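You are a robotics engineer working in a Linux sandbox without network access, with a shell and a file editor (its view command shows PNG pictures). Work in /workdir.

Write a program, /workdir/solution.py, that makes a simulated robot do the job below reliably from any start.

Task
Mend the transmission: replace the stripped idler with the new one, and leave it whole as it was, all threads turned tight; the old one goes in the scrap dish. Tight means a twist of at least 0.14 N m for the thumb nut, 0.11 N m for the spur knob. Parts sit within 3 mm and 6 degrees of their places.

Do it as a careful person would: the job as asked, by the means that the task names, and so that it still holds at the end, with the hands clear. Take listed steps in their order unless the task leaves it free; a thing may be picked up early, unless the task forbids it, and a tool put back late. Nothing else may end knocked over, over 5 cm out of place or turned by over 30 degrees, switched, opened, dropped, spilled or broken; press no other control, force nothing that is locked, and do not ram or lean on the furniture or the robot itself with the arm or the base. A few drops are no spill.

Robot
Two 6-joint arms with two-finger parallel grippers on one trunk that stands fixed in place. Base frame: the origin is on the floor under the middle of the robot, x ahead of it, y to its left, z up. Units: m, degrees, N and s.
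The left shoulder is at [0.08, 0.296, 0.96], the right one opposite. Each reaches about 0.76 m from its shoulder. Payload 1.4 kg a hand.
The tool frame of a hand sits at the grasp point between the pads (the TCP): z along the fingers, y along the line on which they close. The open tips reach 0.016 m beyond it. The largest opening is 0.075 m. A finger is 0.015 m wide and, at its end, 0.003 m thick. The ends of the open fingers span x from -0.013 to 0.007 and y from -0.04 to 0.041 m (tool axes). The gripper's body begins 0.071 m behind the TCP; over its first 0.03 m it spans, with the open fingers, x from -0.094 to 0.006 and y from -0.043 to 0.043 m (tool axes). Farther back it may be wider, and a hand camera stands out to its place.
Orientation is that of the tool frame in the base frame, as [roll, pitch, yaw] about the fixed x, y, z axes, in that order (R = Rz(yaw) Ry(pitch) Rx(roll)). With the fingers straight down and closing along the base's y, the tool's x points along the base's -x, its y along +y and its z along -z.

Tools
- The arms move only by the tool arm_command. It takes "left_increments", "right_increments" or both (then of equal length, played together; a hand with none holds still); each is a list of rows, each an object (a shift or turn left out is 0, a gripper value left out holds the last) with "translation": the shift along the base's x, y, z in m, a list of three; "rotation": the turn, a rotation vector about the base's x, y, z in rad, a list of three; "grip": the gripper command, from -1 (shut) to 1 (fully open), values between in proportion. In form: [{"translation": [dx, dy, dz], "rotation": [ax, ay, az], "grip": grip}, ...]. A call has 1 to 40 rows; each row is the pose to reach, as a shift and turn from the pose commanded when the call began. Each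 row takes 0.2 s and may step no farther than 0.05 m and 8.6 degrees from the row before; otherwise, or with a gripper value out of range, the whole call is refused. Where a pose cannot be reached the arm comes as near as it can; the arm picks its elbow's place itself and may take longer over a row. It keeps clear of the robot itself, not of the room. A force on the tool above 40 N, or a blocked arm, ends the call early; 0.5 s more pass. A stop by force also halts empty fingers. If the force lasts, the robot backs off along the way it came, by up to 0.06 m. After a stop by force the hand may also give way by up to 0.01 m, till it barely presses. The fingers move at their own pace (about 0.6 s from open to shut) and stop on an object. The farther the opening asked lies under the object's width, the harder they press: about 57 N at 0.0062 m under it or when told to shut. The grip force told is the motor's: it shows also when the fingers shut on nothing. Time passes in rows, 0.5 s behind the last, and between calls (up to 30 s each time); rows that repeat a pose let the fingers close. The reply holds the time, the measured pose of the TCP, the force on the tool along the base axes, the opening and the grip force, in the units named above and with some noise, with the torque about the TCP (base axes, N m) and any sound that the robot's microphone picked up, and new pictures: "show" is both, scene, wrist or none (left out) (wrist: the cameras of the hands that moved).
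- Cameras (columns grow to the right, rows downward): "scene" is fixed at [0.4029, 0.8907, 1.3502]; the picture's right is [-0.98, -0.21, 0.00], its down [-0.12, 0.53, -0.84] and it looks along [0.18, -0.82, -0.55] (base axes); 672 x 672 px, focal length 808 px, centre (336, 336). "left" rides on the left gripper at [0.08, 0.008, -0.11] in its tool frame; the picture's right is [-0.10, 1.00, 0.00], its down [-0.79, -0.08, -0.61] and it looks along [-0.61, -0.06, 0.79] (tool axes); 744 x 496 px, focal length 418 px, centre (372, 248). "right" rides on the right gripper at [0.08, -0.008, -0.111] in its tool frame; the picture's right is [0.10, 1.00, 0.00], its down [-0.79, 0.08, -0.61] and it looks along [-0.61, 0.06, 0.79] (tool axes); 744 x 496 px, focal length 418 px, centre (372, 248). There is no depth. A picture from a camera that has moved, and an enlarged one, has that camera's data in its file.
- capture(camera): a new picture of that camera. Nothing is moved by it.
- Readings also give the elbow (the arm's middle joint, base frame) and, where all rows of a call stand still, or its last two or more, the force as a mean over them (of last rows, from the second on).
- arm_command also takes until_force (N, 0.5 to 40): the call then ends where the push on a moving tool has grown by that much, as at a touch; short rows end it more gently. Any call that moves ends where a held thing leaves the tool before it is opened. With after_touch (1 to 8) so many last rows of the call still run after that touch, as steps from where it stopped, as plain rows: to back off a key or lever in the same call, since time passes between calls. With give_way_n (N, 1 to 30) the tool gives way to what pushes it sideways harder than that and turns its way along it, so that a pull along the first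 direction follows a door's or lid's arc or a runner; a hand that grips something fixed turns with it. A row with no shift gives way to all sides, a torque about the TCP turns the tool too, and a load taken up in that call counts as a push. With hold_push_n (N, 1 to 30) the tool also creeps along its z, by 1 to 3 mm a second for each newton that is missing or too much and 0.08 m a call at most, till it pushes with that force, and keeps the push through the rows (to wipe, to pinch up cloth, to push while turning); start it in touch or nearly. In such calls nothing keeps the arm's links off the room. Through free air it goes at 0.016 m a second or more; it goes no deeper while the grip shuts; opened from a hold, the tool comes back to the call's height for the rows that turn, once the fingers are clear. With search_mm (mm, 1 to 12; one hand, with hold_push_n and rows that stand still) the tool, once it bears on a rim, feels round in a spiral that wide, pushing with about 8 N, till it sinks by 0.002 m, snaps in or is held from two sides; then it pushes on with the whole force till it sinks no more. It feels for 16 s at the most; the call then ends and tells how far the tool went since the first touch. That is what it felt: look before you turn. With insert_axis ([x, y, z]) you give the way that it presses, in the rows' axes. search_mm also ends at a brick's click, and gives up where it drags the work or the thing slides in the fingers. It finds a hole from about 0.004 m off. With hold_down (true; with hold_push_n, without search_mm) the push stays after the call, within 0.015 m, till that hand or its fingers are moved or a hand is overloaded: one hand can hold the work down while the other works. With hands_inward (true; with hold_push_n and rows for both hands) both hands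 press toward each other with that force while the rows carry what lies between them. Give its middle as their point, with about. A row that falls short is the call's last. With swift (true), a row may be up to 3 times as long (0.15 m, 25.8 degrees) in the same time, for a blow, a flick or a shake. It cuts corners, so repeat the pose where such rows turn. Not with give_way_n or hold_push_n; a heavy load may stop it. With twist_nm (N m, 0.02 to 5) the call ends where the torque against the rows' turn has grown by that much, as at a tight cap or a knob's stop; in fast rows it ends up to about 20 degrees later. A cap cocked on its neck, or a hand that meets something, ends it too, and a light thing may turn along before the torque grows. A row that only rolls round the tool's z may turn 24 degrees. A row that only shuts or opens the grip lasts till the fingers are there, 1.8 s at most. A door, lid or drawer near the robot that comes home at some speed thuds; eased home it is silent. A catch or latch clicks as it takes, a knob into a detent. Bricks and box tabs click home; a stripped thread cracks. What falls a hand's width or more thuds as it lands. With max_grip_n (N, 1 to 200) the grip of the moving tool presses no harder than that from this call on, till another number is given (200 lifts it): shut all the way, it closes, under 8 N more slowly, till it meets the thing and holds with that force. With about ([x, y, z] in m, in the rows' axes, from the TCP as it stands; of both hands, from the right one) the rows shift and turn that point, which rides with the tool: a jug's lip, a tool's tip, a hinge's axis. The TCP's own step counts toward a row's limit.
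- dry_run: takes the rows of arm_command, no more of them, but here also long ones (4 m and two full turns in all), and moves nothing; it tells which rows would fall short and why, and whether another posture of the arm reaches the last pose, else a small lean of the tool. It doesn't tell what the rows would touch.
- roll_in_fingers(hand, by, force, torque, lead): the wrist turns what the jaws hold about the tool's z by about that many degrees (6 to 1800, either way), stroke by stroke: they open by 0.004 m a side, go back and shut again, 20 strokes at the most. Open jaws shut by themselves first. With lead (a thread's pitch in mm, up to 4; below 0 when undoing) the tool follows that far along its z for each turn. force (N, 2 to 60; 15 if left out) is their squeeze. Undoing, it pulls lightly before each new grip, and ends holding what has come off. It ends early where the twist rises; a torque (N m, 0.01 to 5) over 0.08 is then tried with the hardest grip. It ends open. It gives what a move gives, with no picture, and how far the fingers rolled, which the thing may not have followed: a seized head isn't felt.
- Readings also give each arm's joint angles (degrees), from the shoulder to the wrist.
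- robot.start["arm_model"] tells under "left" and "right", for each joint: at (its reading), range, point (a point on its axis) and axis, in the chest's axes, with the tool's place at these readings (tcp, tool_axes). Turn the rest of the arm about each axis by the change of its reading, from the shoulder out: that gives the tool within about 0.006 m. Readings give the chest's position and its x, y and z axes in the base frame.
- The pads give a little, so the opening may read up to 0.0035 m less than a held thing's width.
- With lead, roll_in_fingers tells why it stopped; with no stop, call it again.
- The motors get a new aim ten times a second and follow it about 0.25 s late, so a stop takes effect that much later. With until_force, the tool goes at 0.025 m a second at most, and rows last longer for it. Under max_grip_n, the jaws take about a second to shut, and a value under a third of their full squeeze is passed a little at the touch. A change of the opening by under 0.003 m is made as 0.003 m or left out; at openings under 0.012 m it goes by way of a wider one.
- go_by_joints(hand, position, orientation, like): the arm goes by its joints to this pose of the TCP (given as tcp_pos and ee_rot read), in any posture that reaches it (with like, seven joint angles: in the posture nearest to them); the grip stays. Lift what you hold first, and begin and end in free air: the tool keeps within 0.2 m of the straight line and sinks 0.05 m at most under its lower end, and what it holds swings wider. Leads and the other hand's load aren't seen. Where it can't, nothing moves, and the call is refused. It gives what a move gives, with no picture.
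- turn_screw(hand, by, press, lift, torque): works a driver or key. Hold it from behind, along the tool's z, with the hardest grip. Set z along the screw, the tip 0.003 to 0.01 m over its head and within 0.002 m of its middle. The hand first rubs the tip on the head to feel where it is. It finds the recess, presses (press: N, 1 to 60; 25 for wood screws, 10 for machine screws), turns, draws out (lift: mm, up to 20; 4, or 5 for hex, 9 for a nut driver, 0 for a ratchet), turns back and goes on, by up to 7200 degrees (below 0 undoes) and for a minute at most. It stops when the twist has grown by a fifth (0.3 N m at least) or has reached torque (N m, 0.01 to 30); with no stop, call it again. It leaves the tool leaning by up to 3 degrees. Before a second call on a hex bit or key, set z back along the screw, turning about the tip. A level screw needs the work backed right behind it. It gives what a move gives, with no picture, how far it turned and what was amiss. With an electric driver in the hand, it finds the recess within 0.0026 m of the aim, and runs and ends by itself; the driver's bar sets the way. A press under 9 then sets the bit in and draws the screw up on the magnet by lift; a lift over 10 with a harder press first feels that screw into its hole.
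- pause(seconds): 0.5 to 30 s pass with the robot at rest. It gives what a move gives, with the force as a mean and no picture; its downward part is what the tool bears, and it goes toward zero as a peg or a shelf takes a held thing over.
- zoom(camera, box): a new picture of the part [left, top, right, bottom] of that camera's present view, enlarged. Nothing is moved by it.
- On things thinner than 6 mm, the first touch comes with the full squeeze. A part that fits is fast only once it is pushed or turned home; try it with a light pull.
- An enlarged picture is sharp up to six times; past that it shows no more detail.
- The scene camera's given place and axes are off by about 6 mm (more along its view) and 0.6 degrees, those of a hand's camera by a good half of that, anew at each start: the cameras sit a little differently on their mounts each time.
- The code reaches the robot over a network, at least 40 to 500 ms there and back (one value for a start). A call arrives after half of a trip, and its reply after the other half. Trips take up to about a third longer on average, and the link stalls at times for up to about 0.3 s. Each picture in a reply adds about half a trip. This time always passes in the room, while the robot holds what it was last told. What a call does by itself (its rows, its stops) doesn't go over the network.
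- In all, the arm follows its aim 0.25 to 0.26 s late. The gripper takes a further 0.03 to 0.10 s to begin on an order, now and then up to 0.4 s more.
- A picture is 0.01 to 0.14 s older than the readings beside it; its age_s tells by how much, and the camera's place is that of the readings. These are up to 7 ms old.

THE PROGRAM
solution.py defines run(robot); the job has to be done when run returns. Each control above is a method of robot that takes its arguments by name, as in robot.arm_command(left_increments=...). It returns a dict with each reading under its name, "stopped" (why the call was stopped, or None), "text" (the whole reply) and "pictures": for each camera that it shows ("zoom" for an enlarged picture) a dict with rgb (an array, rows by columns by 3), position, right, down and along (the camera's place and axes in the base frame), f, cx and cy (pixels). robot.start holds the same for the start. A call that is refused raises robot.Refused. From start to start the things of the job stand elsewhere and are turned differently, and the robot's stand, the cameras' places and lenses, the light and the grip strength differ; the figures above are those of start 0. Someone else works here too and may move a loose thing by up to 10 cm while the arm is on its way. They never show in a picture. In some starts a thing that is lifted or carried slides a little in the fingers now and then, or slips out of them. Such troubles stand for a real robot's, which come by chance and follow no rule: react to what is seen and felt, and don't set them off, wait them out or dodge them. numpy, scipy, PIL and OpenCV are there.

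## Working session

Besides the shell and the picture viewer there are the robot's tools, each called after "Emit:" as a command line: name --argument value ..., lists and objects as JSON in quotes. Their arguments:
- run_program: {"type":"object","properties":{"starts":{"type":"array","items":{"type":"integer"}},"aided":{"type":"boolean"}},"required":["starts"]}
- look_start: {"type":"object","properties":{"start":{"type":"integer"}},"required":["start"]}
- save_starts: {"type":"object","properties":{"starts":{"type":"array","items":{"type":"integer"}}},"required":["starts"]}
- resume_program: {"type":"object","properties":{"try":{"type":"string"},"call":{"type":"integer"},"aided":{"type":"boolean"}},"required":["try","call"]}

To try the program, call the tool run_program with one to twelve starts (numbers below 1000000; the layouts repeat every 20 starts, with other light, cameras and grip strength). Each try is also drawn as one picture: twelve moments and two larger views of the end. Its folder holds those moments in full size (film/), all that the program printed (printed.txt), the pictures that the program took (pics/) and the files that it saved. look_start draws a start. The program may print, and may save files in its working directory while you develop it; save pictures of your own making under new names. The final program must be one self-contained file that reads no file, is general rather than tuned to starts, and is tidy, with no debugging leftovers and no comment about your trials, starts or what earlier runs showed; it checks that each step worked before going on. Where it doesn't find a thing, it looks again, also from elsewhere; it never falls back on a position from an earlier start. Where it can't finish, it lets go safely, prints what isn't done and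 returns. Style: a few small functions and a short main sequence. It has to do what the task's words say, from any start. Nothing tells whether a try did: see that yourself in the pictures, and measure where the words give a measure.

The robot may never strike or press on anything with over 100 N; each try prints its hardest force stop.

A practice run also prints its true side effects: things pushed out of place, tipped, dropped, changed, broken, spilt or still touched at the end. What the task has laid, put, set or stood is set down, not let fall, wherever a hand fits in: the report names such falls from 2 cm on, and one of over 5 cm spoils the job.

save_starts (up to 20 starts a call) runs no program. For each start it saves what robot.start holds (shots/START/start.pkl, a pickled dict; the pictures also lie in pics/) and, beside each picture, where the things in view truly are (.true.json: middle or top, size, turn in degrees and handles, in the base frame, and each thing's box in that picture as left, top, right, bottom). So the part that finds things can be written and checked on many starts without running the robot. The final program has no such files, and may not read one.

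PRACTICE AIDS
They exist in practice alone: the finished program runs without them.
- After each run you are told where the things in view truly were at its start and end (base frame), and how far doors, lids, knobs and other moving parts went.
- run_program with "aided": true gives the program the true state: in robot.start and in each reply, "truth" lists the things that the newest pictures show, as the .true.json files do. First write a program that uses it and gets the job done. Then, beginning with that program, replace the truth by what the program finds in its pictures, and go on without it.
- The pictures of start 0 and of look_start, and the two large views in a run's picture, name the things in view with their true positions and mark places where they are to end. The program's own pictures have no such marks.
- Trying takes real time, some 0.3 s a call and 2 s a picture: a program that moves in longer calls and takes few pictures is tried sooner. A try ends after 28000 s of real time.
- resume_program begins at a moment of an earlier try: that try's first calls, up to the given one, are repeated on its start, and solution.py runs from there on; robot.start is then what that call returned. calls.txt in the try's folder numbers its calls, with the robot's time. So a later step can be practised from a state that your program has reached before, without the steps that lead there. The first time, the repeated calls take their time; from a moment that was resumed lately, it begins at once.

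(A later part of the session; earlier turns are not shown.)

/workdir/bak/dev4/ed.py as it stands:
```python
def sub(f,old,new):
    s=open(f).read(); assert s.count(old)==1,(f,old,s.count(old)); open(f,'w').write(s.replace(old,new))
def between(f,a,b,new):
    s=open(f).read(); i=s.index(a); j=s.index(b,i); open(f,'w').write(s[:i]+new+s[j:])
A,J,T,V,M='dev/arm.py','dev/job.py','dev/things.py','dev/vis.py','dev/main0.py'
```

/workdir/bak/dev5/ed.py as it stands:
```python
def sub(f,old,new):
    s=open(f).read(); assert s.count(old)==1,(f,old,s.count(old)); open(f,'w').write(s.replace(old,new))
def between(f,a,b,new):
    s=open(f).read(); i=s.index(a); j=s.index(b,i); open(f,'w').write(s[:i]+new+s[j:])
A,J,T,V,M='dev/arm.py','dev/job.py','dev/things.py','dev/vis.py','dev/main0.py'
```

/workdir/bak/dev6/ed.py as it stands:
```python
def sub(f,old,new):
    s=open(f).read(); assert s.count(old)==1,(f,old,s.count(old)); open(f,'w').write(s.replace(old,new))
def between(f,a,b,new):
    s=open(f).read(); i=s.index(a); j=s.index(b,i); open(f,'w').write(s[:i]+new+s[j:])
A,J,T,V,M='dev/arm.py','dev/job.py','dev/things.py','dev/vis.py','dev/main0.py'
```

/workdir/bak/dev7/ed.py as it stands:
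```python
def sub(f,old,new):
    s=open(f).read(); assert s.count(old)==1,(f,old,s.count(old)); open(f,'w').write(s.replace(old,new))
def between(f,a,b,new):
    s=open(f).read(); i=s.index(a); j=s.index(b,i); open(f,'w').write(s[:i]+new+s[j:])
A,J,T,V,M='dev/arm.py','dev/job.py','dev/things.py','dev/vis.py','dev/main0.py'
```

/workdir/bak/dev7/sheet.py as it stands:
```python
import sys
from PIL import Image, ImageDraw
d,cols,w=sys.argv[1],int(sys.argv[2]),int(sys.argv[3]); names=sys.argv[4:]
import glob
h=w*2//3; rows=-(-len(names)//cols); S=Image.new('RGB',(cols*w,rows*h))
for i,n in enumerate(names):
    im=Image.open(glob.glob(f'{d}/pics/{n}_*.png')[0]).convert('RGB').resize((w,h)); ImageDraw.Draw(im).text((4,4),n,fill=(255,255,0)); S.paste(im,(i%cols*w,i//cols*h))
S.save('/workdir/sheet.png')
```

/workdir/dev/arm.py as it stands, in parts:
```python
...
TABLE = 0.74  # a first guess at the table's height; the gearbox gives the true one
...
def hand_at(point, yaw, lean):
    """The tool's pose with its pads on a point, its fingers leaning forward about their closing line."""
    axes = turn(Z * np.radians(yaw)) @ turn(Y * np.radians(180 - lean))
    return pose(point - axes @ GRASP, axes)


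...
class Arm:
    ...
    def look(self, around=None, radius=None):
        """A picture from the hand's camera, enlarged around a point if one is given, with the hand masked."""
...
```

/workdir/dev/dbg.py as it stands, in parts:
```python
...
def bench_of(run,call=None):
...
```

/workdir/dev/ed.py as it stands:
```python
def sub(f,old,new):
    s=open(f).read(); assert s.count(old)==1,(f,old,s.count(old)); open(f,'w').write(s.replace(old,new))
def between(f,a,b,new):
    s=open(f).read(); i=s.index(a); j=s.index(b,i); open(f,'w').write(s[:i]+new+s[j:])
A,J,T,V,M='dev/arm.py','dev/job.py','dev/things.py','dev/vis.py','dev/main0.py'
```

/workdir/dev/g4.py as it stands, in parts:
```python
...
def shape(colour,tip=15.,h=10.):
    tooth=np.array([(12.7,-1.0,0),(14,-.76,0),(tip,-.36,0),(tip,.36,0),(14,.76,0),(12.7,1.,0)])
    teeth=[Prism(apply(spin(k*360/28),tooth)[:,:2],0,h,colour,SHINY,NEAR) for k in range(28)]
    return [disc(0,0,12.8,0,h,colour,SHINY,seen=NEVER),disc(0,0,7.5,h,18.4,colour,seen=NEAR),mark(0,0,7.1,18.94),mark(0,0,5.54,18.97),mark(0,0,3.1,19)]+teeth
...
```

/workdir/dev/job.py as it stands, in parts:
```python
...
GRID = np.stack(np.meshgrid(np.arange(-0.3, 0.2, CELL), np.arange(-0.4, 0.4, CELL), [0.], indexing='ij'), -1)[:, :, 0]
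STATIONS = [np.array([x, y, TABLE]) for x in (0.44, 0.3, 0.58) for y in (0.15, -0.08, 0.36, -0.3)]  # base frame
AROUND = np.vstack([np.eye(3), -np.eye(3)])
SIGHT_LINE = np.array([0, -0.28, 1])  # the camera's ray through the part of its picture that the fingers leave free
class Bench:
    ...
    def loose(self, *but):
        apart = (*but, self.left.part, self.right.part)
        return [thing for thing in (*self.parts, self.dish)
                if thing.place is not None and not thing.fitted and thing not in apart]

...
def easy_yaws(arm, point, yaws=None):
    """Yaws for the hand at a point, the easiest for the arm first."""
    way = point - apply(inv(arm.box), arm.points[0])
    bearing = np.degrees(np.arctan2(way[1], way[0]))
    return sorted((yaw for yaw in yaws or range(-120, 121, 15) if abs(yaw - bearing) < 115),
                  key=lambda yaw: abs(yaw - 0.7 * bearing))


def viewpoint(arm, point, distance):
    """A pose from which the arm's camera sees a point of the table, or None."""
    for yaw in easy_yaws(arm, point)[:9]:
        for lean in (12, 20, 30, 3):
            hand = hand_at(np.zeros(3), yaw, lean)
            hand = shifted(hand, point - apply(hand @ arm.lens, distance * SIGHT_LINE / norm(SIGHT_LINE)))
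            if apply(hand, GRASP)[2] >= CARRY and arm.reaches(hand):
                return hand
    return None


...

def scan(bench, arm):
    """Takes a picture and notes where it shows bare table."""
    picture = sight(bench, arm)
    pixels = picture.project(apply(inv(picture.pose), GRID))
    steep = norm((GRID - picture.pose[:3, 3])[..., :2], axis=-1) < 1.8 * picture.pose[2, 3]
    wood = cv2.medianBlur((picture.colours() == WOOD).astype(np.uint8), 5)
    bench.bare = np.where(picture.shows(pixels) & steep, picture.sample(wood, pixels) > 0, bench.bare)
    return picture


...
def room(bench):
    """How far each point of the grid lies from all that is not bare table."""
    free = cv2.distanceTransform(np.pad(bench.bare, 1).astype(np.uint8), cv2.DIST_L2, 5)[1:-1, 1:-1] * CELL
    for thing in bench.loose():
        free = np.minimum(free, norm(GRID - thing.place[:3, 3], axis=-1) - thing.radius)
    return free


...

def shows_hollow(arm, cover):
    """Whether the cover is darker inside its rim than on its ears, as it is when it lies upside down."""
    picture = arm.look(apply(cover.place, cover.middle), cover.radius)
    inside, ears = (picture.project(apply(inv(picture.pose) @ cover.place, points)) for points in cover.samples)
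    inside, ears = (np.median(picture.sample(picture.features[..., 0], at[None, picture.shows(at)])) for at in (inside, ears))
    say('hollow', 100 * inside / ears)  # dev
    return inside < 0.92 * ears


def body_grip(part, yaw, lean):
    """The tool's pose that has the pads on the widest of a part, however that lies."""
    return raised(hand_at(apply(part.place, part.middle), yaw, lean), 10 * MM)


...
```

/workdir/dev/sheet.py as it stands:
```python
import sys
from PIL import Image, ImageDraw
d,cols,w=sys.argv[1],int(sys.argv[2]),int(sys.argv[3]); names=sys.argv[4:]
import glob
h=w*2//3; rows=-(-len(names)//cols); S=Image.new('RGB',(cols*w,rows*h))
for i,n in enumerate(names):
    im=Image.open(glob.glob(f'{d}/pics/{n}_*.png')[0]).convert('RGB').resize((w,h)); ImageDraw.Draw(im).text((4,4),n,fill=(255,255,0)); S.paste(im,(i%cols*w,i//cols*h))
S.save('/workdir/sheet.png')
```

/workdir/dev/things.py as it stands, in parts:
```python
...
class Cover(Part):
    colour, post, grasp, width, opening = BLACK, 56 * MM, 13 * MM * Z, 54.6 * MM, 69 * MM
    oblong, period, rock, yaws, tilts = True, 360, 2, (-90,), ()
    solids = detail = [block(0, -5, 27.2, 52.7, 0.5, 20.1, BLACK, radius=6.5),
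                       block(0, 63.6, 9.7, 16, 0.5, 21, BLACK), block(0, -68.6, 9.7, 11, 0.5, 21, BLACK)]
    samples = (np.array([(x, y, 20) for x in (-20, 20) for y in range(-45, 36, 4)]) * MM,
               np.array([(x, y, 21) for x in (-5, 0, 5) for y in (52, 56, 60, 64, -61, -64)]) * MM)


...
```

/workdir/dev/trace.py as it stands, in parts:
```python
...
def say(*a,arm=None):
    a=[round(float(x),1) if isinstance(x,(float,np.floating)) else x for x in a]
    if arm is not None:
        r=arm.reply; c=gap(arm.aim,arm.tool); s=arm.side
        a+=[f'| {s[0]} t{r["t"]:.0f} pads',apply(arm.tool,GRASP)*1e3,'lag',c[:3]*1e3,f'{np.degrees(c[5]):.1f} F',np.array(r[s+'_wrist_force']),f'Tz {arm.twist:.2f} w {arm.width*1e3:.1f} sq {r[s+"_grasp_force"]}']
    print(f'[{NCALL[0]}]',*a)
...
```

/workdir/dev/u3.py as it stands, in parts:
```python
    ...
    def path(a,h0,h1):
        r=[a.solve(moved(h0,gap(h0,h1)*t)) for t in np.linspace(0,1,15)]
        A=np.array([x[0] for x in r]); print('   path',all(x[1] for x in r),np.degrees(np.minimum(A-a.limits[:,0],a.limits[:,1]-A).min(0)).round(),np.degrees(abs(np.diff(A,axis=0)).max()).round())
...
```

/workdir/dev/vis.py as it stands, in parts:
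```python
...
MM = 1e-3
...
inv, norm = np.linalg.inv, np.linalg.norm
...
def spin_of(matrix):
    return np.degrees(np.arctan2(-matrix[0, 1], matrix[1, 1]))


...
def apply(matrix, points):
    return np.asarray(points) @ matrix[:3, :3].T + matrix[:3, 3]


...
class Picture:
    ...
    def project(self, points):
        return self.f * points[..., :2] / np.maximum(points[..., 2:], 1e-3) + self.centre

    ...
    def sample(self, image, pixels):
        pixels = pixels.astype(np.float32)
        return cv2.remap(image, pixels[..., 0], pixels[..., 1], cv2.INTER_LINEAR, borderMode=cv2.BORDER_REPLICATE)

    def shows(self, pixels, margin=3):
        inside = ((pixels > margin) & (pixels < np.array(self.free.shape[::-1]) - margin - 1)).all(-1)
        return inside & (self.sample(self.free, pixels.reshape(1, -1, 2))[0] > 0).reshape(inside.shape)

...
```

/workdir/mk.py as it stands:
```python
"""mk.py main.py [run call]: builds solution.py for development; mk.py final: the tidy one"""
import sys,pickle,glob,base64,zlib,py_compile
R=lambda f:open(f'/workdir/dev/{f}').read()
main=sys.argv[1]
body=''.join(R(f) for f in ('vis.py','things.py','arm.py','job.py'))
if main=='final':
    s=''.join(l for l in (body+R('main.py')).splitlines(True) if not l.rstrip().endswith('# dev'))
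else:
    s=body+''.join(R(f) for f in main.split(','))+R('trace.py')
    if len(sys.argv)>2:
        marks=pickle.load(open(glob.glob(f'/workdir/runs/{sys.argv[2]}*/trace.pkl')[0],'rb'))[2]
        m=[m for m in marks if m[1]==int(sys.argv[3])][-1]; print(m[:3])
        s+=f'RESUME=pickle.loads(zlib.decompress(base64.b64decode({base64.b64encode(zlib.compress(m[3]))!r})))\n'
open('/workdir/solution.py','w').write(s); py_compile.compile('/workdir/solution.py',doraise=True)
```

```bash
cd /workdir; d=$(ls -d runs/051*); grep -v "^\[[0-9]*\] #" $d/log.txt | cut -c1-200
```

```text
[292] == step 9
[301] pick cover left 20 30.2
[303] seen cover [ 2.5 -1.1  0.9 -0.1  0.3 -0.2] err [0.7 0.2 1.4] yaw 30.0 tilt 0
[308] grip cover | l t678 pads [-102.4  259.1   13.4] lag [0.4 0.4 1.5] -0.0 F [-0.1 -0.7  0.8] Tz -0.02 w 54.4 sq 51.8
[309] == holding cover
[314] across 0.9 [-4.7 -0.7 -4.   0.6  0.2  0.5] err [-3.1  0.2  1.8] yaw -126.0 tilt 88
[317] grip cover | r t696 pads [  50.5 -241.1  246.4] lag [-0.8 -1.1 -3.5] 0.2 F [ 0.4 -1.7  0.6] Tz 0.13 w 54.4 sq 51.6
[322] across 0.8 [ 4.3 -0.5  4.6 -0.8 -0.1  3.4] err [1.4 1.7 5.7] yaw -127.0 tilt 91
[326] grip cover | l t711 pads [  87.3 -211.1  256.3] lag [0.6 0.9 1.3] 0.1 F [-0.6  0.6  1.2] Tz -0.03 w 54.6 sq 51.0
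[339] in hand cover [-2.5 -0.7  0.4  0.2 -0.4 -1.9] err [0.1 1.2 0.5] yaw 15.0 tilt 180
[340] park cover [ 30. 275.   0.] 15.0 95.0
[348] down cover [ 30.4 274.6   2.2] [13.2  9.   5.8  2.7  2.   1.8  1.6] | l t745 pads [ 27.9 273.8  12.6] lag [ 0.4 -0.5  3.3] -0.1 F [-0.2 -0.3  0.6] Tz -0.01 w 54.2 sq 49.6
   truth transmission cover [ 30. 274.  10.] 15.0 180;
[360] == step 10
[366] fits [ 33.4 274.1  11.4] 1 124; [ 33.4 274.   11.5] 1 124; [ 33.1 274.   11.9] 1 123; [ 26.3 271.5  15.2] 7 84; [ 25.8 272.2  15.6] 3 76;
[366] found cover [ 28.5 272.6   1.2] 105.3 0.9 err [-1.4 -1.3  1.7] yaw 15.0 tilt 180
[367] hollow 64.5
[367] turn over cover left 15.3 20 20
[369] close up [ 38.  274.3  11. ] 178.2 97.0 err [ 3.2 -1.   0.9] yaw 15.0 tilt 180
[379] body grip | l t794 pads [ 37.6 273.7   9.6] lag [0.1 0.2 0.9] 0.1 F [-2.1 -1.2  0.7] Tz 0.02 w 54.2 sq 51.8
[385] across 0.9 [ 0.4 -0.1 -3.9  0.3  0.2 -2.8] err [-2.8 -0.5  1.7] yaw -127.0 tilt 92
[389] grip cover | r t815 pads [  57.3 -232.1  247.4] lag [-1.3 -1.7 -2.5] 0.1 F [-0.9 -1.2  0.1] Tz 0.10 w 54.4 sq 51.6
[394] across 1.0 [ 0.2  3.5  3.4 -0.7 -0.9  2.4] err [-1.3  2.   5.5] yaw -123.0 tilt 89
[398] grip cover | l t829 pads [  79.3 -198.   254.5] lag [-0.5  1.4  0.8] -0.0 F [ 0.2  1.3 -0.1] Tz -0.05 w 54.6 sq 51.6
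[413] in hand cover [-2.   2.1  2.7  2.3  2.  -0. ] err [ 1.5 -1.6  5.6] yaw -43.0 tilt 4
[414] park cover [-135. -310.    0.] -45.0 95.0
[421] down cover [-133.8 -312.3    5.6] [15.3 11.4  7.2  5.2  5.1  4.8] | l t866 pads [-136.4 -309.7   19.4] lag [ 1.2 -2.1  3.3] 0.2 F [ 0.4 -0.4  0.7] Tz -0.01 w 54.6 sq 51.5
[429] fits
[436] fits [-128.  -317.5   11.2] 1 138; [-127.9 -317.6   10.9] 1 138; [-127.9 -317.7   10.9] 1 138; [-127.9 -317.7   10.9] 1 138; [-133.6 -311.2   15.9] 5 85;
[436] found cover [-131.8 -314.1    0.9] 46.8 1.0 err [ 4.3 -3.   1.4] yaw -43.0 tilt 0
[437] hollow 99.8
[437] pick cover left 20 -43.2
[439] seen cover [-1.9  1.8  4.9 -0.2  0.1  0.1] err [ 2.3 -1.3  5.4] yaw -43.0 tilt 0
[444] grip cover | l t920 pads [-133.3 -312.7   18.2] lag [ 0.4 -0.5  3.3] 0.1 F [-0.4  1.6  0.8] Tz 0.03 w 54.4 sq 52.3
[445] == holding cover
Trouble: no room was found for the cover
[469] MISHAP no room was found for the cover | l t952 pads [ -49.7 -386.4  138.9] lag [-2.6  2.3  0.9] -0.3 F [ 4.  -6.3  0.5] Tz -0.05 w 54.0 sq 49.8
   truth top gear [ 0. 30. 40.] -90.0 0; output gear [  0. -29.  31.] -90.0 0; idler [-127. -191.    9.] 175.0 0; transmission cover [ -51. -386.  123.] -61.0 11; spur gear [-105.  -12.    7.] -60.0 0
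[473] == recovered
[473] == holding cover
Trouble: no room was found for the cover
[497] MISHAP no room was found for the cover | l t986 pads [ -47.9 -385.3  137.7] lag [-2.8  1.9 -0.4] -0.3 F [-2.6  3.5 -0.8] Tz 0.01 w 54.0 sq 49.7
   truth top gear [ 0. 30. 40.] -90.0 0; output gear [  0. -29.  31.] -90.0 0; idler [-127. -191.    9.] 175.0 0; transmission cover [ -49. -386.  119.] -61.0 11; spur gear [-105.  -12.    7.] -60.0 0
[501] == recovered
[501] == holding cover
[511] in hand cover [ 0.6 -0.1 -8.3 -0.2 -0.9  0. ] err [ 1.6 -1.7  6.8] yaw -45.0 tilt 1
[512] park cover [-135. -310.    0.] -45.0 95.0
[519] down cover [-137.1 -311.4    6.7] [13.9 10.7  6.9  6.6  5.9  5.4] | l t1011 pads [-137.1 -311.6   28.2] lag [-2.1 -1.3  4. ] -0.0 F [ 0.1 -1.  -1.9] Tz 0.01 w 54.0 sq 49.6
   truth transmission cover [-139. -310.   10.] -45.0 0;
[522] == step 11
[528] lay with left -30 -15.0
[528] pick left thumb nut left -30 30.0
[530] seen left thumb nut [-2.1 -1.3  2.9 -0.  -0.  -0. ] err [-1.6 -1.1  3.4] yaw -7.0 tilt 0
[537] grip left thumb nut | l t1028 pads [-90.1  94.5  12.6] lag [-0.2  1.4  1.4] 0.0 F [-0.1 -1.1  1. ] Tz 0.00 w 18.6 sq 51.6
[546] down left thumb nut [-223.2   13.     3.7] [14.4  9.3  5.   3.5  3.4  3.4] | l t1039 pads [-222.8   12.9   13.4] lag [ 0.1 -0.3  2.6] 0.2 F [ 1.8 -1.5  0.7] Tz 0.04 w 18.6 sq 51.7
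   truth thumb nut [-221.   12.    7.] -53.0 0; thumb nut [-150.   53.    7.] 165.0 0;
[550] == step 12
[550] pick left thumb nut left 20 -0.0
Trouble: the left thumb nut was not found
[580] MISHAP the left thumb nut was not found | r t1085 pads [  74.1 -505.7  174.5] lag [-3.1  0.2  4.9] 0.0 F [-2.5 -0.1 -1.9] Tz 0.04 w 75.0 sq 0.1
   truth output gear [  0. -29.  31.] -90.0 0; idler [-127. -191.    9.] 175.0 0; transmission cover [-139. -310.   10.] -45.0 0; spur gear [-105.  -12.    7.] -60.0 0; thumb nut [-150.   53.    7.] 1
[585] == recovered
[592] fits
[597] fits
[604] fits
[610] fits [-15.1  29.6  54.2] 178 22;
[610] found left thumb nut [-14.7  29.7  63.8] -179.3 177.6 err [135.  -23.4  49.3] yaw 165.0 tilt 0
[610] turn over left thumb nut left 0 40 -30
Trouble: the left thumb nut does not show from close by
[612] MISHAP the left thumb nut does not show from close by | l t1137 pads [-13.6  28.5  97.5] lag [ 1.5 -1.2  3.2] 0.1 F [ 1.1 -1.5  1.8] Tz 0.09 w 35.6 sq 0.1
   truth top gear [ 0. 30. 40.] -90.0 0; output gear [  0. -29.  31.] -90.0 0; idler [-127. -191.    9.] 175.0 0; transmission cover [-139. -310.   10.] -45.0 0; spur gear [-105.  -12.    7.] -60.0 0;
[617] == recovered
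[624] fits
[629] fits
[633] fits
[638] fits
[646] fits [-12.6 -68.4  41.9] 92 25;
[646] found left thumb nut [ -7.3 -60.4  42.2] 59.4 91.8 err [ 138.5 -119.7   34.9] yaw 165.0 tilt 0
[646] turn over left thumb nut left 40 40 -30
Trouble: the left thumb nut does not show from close by
[648] MISHAP the left thumb nut does not show from close by | l t1194 pads [-11.9 -68.3  84.2] lag [0.7 0.2 2.4] -0.0 F [-2.6  4.   0.7] Tz -0.01 w 34.6 sq 0.0
   truth top gear [ 0. 30. 40.] -90.0 0; output gear [  0. -29.  31.] -90.0 0; idler [-127. -191.    9.] 175.0 0; transmission cover [-139. -310.   10.] -45.0 0; spur gear [-105.  -12.    7.] -60.0 0;
Not done: restore
FAILED at step 12
```

```bash
cd /workdir; d=$(ls -d runs/051*); grep "^\[5[5-7][0-9]\] #" $d/log.txt | cut -c1-100 | head -20; grep -n "zoom\|capture" $d/calls.txt | awk '{print $1}' | tail -62 | head -1;  ls $d/pics | grep png | tail -72 | head -30 | tr '\n' ' '
```

```text
[552] #52 n2 f1573 share 0.06 d [ 6.  -7.4  8.7] [-0.1 -0.1 -0. ]
[554] #53 n19 f418 share 1.00 d [ 0.6  1.8 -0.1] [-0.1 -0.1  0.3]
[554] #54 n4 f418 share 0.36 d [2.9 0.3 1.4] [-0.  0.  0.]
[556] #55 n19 f418 share 0.98 d [ 0.3  0.1 -0.1] [-0.   0.   0.1]
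[556] #56 n4 f418 share 0.40 d [ 1.5  2.3 -0.1] [-0.  0. -0.]
[558] #57 n19 f418 share 0.97 d [ 1.3 -0.2  0.9] [ 0.   0.  -0.2]
[558] #58 n4 f418 share 0.00 d [-0.  0.  0.] [-0. -0.  0.]
[560] #59 n19 f418 share 0.98 d [-1.3 -0.5 -1. ] [-0.   0.  -0.2]
[560] #60 n4 f418 share 0.19 d [ 3.4 -0.8  1.8] [ 0.   0.1 -0. ]
[560] #61 n4 f418 share 0.00 d [0. 0. 0.] [-0. -0. -0.]
[562] #62 n19 f418 share 0.96 d [1.9 1.5 1. ] [-0.1 -0.1  0.2]
[568] #63 n4 f418 share 0.79 d [-3.9 -2.7 -0.1] [ 0.1 -0.  -0. ]
[569] #64 n2 f2501 share 0.19 d [2.1 1.  0.5] [0.  0.1 0. ]
[575] #65 n4 f418 share 0.24 d [-0.1  1.5 -4.7] [-0.1 -0.   0. ]
562:562
565_zoom.png 566_left.png 576_scene.png 584_zoom.png 604_scene.png 606_zoom.png 608_left.png 610_left.png 612_left.png 614_left.png 616_left.png 618_left.png 620_left.png 622_left.png 623_zoom.png 625_left.png 627_left.png 629_left.png 631_left.png 634_right.png 635_right.png 636_scene.png 641_right.png 642_zoom.png 643_zoom.png 644_zoom.png 645_zoom.png 646_zoom.png 648_right.png 649_zoom.png 
```

```bash
cd /workdir; python3 dev/sheet.py runs/051_start128 3 560 608 610 612 614 616 618
```

```text
(no output)
```

View /workdir/sheet.png

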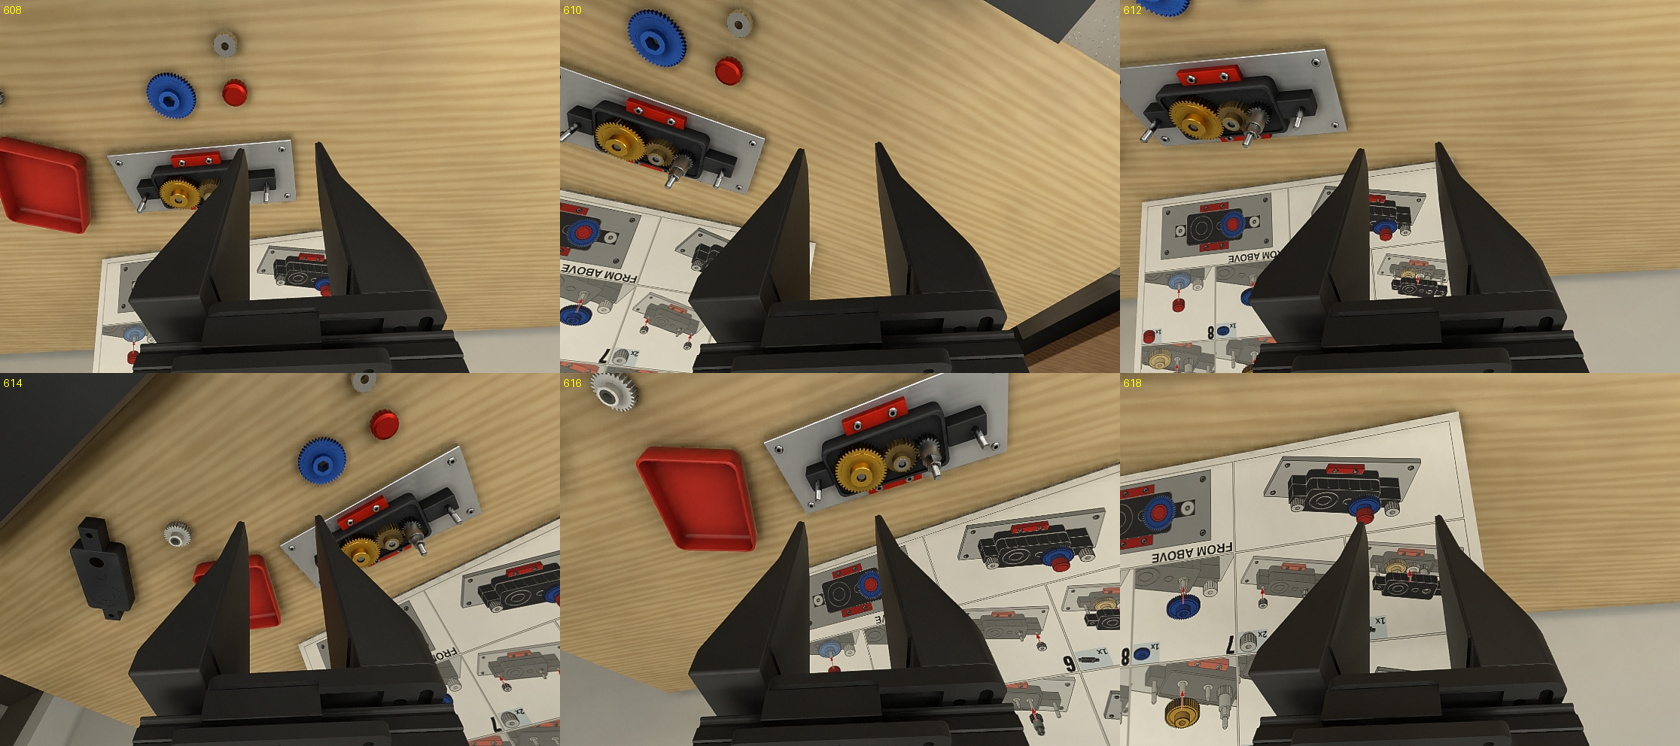

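```bash
cd /workdir; cat > dev/u4.py <<'E'
from dbg import *
b=bench_of('047_start128',490)
G=np.stack(np.meshgrid(np.arange(0.18,0.7,0.02),np.arange(0.5,-0.5,-0.02),[0.75],indexing='ij'),-1)[:,:,0]
def cover_of(stations):
    cnt=np.zeros(G.shape[:2],int)
    for st in stations:
        for arm in b.arms:
            v=viewpoint(arm,apply(inv(arm.box),st)*(1,1,0),0.33)
            if v is None: continue
            cam=arm.box@v@arm.lens; P=apply(inv(cam),G); px=418*P[...,:2]/P[...,2:]+(372,248)
            ok=(P[...,2]>0)&(P[...,2]<0.45)&(abs(px[...,0]-372)<350)&(px[...,1]>20)&((px[...,1]<180)|((abs(px[...,0]-372)>200)&(px[...,1]<330)))
            t=(0.89-G[...,2])/(cam[2,3]-G[...,2]); ok&=(G[...,0]+t*(cam[0,3]-G[...,0]))>0.17
            cnt+=ok; print(st[:2],arm.side,round(spin_of(v)),cam[:3,3],ok.sum()); break
        else: print(st[:2],'none')
    for x,row in zip(G[:,0,0],cnt): print(f'{x:.2f}',''.join(str(min(c,9)) if c else '.' for c in row))
cover_of(STATIONS)
cover_of(STATIONS+[np.array([0.22,y,TABLE]) for y in (0.15, -0.08, 0.36, -0.3)])
E
cd dev; python3 u4.py
```

```text
[0.44 0.15] left -15 [0.26 0.21 1.01] 245
[ 0.44 -0.08] left -30 [0.29 0.02 1.01] 227
[0.44 0.36] left 0 [0.26 0.37 1.01] 173
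[ 0.44 -0.3 ] left -60 [ 0.32 -0.07  0.94] 207
[0.3  0.15] left -30 [0.18 0.23 1.04] 250
[ 0.3  -0.08] left -45 [0.18 0.06 1.01] 199
[0.3  0.36] left 30 [0.17 0.3  1.04] 182
[ 0.3 -0.3] left -75 [ 0.24 -0.05  0.94] 178
[0.58 0.15] left -15 [0.4  0.21 1.01] 200
[ 0.58 -0.08] left -30 [0.36 0.06 0.94] 203
[0.58 0.36] left 0 [0.4  0.37 1.01] 151
[ 0.58 -0.3 ] right 0 [ 0.39 -0.31  1.01] 165
0.18 1111................111111111221111122222222111...
0.20 111111............1111111111222221112222222211..11
0.22 11111111.........111111111122222222.11122222211111
0.24 1111111111.....1111111111.122222221121122232111111
0.26 1111111111111.1111111111..122222221322222221111111
0.28 .111111111111221111111...1112222222333322221111111
0.30 ...111111112222221111...12211122222332333221111111
0.32 .....111112222222221..12222211122223233333311.....
0.34 ........22222223321111222222221122122333333221....
0.36 .....1122233333333211122222232211112333333322111..
0.38 11111112222233433331122222333222111233333332111111
0.40 1111111222233333333222222333222222312223332211111.
0.42 11111112233332333332222233322223332333223322111...
0.44 1111111333333233333232322322223332343333322111....
0.46 11111113333332333332333333222332224443333322......
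0.48 11111111222222234323344333333322223444333311111...
0.50 .....12233333432243334433343324334455444443111111.
0.52 11111122333333333444344434432344344343444433222211
0.54 11111122333334333445334554333334333323344333331111
0.56 11111222344334433345335544334333443222333333311111
0.58 11111223444334433345445433244433433322232232211111
0.60 11111223444333433336543432334333233332222222211111
0.62 1111122233322211332433333233233212222211.222211111
0.64 ....11222332211..12433333332222211222111..111....1
0.66 ....112223311....113333343221121112111111.11.....1
0.68 ....1122232......113333452211111...1111111.1.....1
[0.44 0.15] left -15 [0.26 0.21 1.01] 245
[ 0.44 -0.08] left -30 [0.29 0.02 1.01] 227
[0.44 0.36] left 0 [0.26 0.37 1.01] 173
[ 0.44 -0.3 ] left -60 [ 0.32 -0.07  0.94] 207
[0.3  0.15] left -30 [0.18 0.23 1.04] 250
[ 0.3  -0.08] left -45 [0.18 0.06 1.01] 199
[0.3  0.36] left 30 [0.17 0.3  1.04] 182
[ 0.3 -0.3] left -75 [ 0.24 -0.05  0.94] 178
[0.58 0.15] left -15 [0.4  0.21 1.01] 200
[ 0.58 -0.08] left -30 [0.36 0.06 0.94] 203
[0.58 0.36] left 0 [0.4  0.37 1.01] 151
[ 0.58 -0.3 ] right 0 [ 0.39 -0.31  1.01] 165
[0.22 0.15] right 105 [ 0.27 -0.03  1.01] 143
[ 0.22 -0.08] left -105 [0.28 0.1  1.01] 149
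[0.22 0.36] none
[ 0.22 -0.3 ] left -105 [ 0.3  -0.05  0.94] 142
0.18 1111.............111222122222331112233333322111...
0.20 111111..........112222211222333221223333333211..11
0.22 11111111........1222221112233333222122233332211111
0.24 1111111111.....12222221111233333221232233343111111
0.26 1111111111111.1222222211..233333221333333332111111
0.28 .111111111111222222221...1223333322344433332211111
0.30 ...111111112223332222...12322233322343444332211111
0.32 .....1111122223333321.12222322233223244444422.....
0.34 ........22222234432211222223332233122444444332....
0.36 .....1122233344444321122222243322223445555433211..
0.38 11111123333344544442122222334333222344555543222222
0.40 11111123333444444442222223333333334233455533222221
0.42 11111223344443444442222233322334443444345543222111
0.44 11111224444443444442323223222344434544445442221111
0.46 11111224444443443332333333222332235554444433111111
0.48 11112222333322234323344333333322223445444422112111
0.50 ....1233333334322433344333433243344554444442111111
0.52 11111122333333333444344434432344344343444433222211
0.54 11111122333334333445334554333334333323344333331111
0.56 11111222344334433345335544334333443222333333311111
0.58 11111223444334433345445433244433433322232232211111
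0.60 11111223444333433336543432334333233332222222211111
0.62 1111122233322211332433333233233212222211.222211111
0.64 ....11222332211..12433333332222211222111..111....1
0.66 ....112223311....113333343221121112111111.11.....1
0.68 ....1122232......113333452211111...1111111.1.....1
```

```bash
cd /workdir; python3 - <<'E'
import sys; sys.path.insert(0,'dev')
from ed import *
sub(J,"""    for yaw in easy_yaws(arm, point)[:9]:
        for lean in (12, 20, 30, 3):
            hand = hand_at(np.zeros(3), yaw, lean)
""","""    for leans, yaw in product(((12, 20, 30, 3), (-12, -25)), easy_yaws(arm, point)[:9]):
        for lean in leans:
            hand = hand_at(np.zeros(3), yaw, lean)
""")
E
cd dev; sed -i 's/^cover_of(STATIONS)$//; s/np.array(\[0.22,y,TABLE\]) for y in (0.15, -0.08, 0.36, -0.3)/np.array([0.21,y,TABLE]) for y in (0.15, -0.08, 0.36, -0.3)/; s/round(spin_of(v)),cam/round(spin_of(v)),round(180-tilt_of(v)),cam/' u4.py; python3 u4.py | sed -n 5,26p
```

```text
[0.3  0.15] left -30 3 [0.18 0.23 1.04] 250
[ 0.3  -0.08] left -45 12 [0.18 0.06 1.01] 199
[0.3  0.36] left 30 3 [0.17 0.3  1.04] 182
[ 0.3 -0.3] left -75 30 [ 0.24 -0.05  0.94] 178
[0.58 0.15] left -15 12 [0.4  0.21 1.01] 200
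[ 0.58 -0.08] left -30 30 [0.36 0.06 0.94] 203
[0.58 0.36] left 0 12 [0.4  0.37 1.01] 151
[ 0.58 -0.3 ] right 0 12 [ 0.39 -0.31  1.01] 165
[0.21 0.15] left 15 25 [0.22 0.17 1.07] 170
[ 0.21 -0.08] left -105 12 [0.27 0.1  1.01] 141
[0.21 0.36] left -30 25 [0.23 0.36 1.07] 102
[ 0.21 -0.3 ] left -105 30 [ 0.29 -0.05  0.94] 136
0.18 11121122222221112222333333333441112233333332111...
0.20 1122232222211111123333222333444221123333333211..11
0.22 2222233322.111111233322223344443222122233332211111
0.24 2222333332.....12222222221344443221232233343111111
0.26 2222333222111.111111112211344443221333333332111111
0.28 1222332222111221111111...2334443322344433332211111
0.30 111322222112222221111...13333343322333444332211111
0.32 111..122212222222221..122334333333232444444221....
0.34 111.....22222223321111222334443233122444444332....
0.36 111..1122233333333211122233354422223445555433222..
```

```bash
cd /workdir; python3 - <<'E'
import sys; sys.path.insert(0,'dev')
from ed import *
sub(J,"""STATIONS = [np.array([x, y, TABLE]) for x in (0.44, 0.3, 0.58) for y in (0.15, -0.08, 0.36, -0.3)]  # base frame
""","""STATIONS = np.array([(x, y, TABLE) for x in (0.44, 0.3, 0.58, 0.22) for y in (0.15, -0.08, 0.36, -0.3)])  # base frame
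""")
sub(J,'''    """Takes a picture and notes where it shows bare table."""
''','''    """Takes a picture and notes where it shows bare table. A part that lies there for now takes nothing from that."""
''')
sub(J,"""    bench.bare = np.where(picture.shows(pixels) & steep, picture.sample(wood, pixels) > 0, bench.bare)
""","""    bare = (picture.sample(wood, pixels) > 0) | bench.bare & (clearance(bench.loose(bench.dish)) < 0.015)
    bench.bare = np.where(picture.shows(pixels) & steep, bare, bench.bare)
""")
sub(J,"""def scan(bench, arm):""",'''def clearance(things):
    """How far each point of the grid lies from these things."""
    return np.min([np.ones(GRID.shape[:2]), *(norm(GRID - t.place[:3, 3], axis=-1) - t.radius for t in things)], axis=0)


def scan(bench, arm):''')
sub(J,"""    for thing in bench.loose():
        free = np.minimum(free, norm(GRID - thing.place[:3, 3], axis=-1) - thing.radius)
    return free
""","""    return np.minimum(free, clearance(bench.loose()))
""")
between(J,"def shows_hollow(","def body_grip(",'''def shows_hollow(arm, cover):
    """Whether the cover is darker inside its rim than on its ears, as it is when it lies upside down."""
    def lightness(points):
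        pixels = picture.project(apply(inv(picture.pose) @ cover.place, points))
        return np.median(picture.sample(picture.features[..., 0], pixels[None, picture.shows(pixels)]))
    picture = arm.look(apply(cover.place, cover.middle), cover.radius)
    say('hollow', 100 * lightness(cover.inside) / lightness(cover.ears))  # dev
    return lightness(cover.inside) < 0.87 * lightness(cover.ears)


''')
sub(T,"""    samples = (np.array([(x, y, 20) for x in (-20, 20) for y in range(-45, 36, 4)]) * MM,
               np.array([(x, y, 21) for x in (-5, 0, 5) for y in (52, 56, 60, 64, -61, -64)]) * MM)
""","""    inside = np.array([(x, y, 20) for x in (-20, 20) for y in range(-45, 36, 4)]) * MM
    ears = np.array([(x, y, 21) for x in (-5, 0, 5) for y in (52, 56, 60, 64, -61, -64)]) * MM
""")
E
cd dev; sed -i 's/^cover_of(STATIONS+.*/cover_of(STATIONS)/' u4.py; python3 u4.py | sed -n 13,24p; cd ..; python3 mk.py main.py,x16.py
```

```text
[0.22 0.15] left 30 25 [0.23 0.17 1.07] 163
[ 0.22 -0.08] left -105 12 [0.28 0.1  1.01] 149
[0.22 0.36] left -45 25 [0.24 0.36 1.07] 104
[ 0.22 -0.3 ] left -105 30 [ 0.3  -0.05  0.94] 142
0.18 11112222222211111122221122222331112233333322111...
0.20 11113322221.1111112222222222333221223333333211..11
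0.22 1113333322....111222222223333333222122233332211111
0.24 1133333331.....12222222222344333221232233343111111
0.26 1222333311111.111122222211344443221333333332111111
0.28 12222232111112211111221112334443322344433332211111
0.30 111222111112222221111.1123433333322343444332211111
0.32 11111211112222222221..12333433233223244444422.....
```

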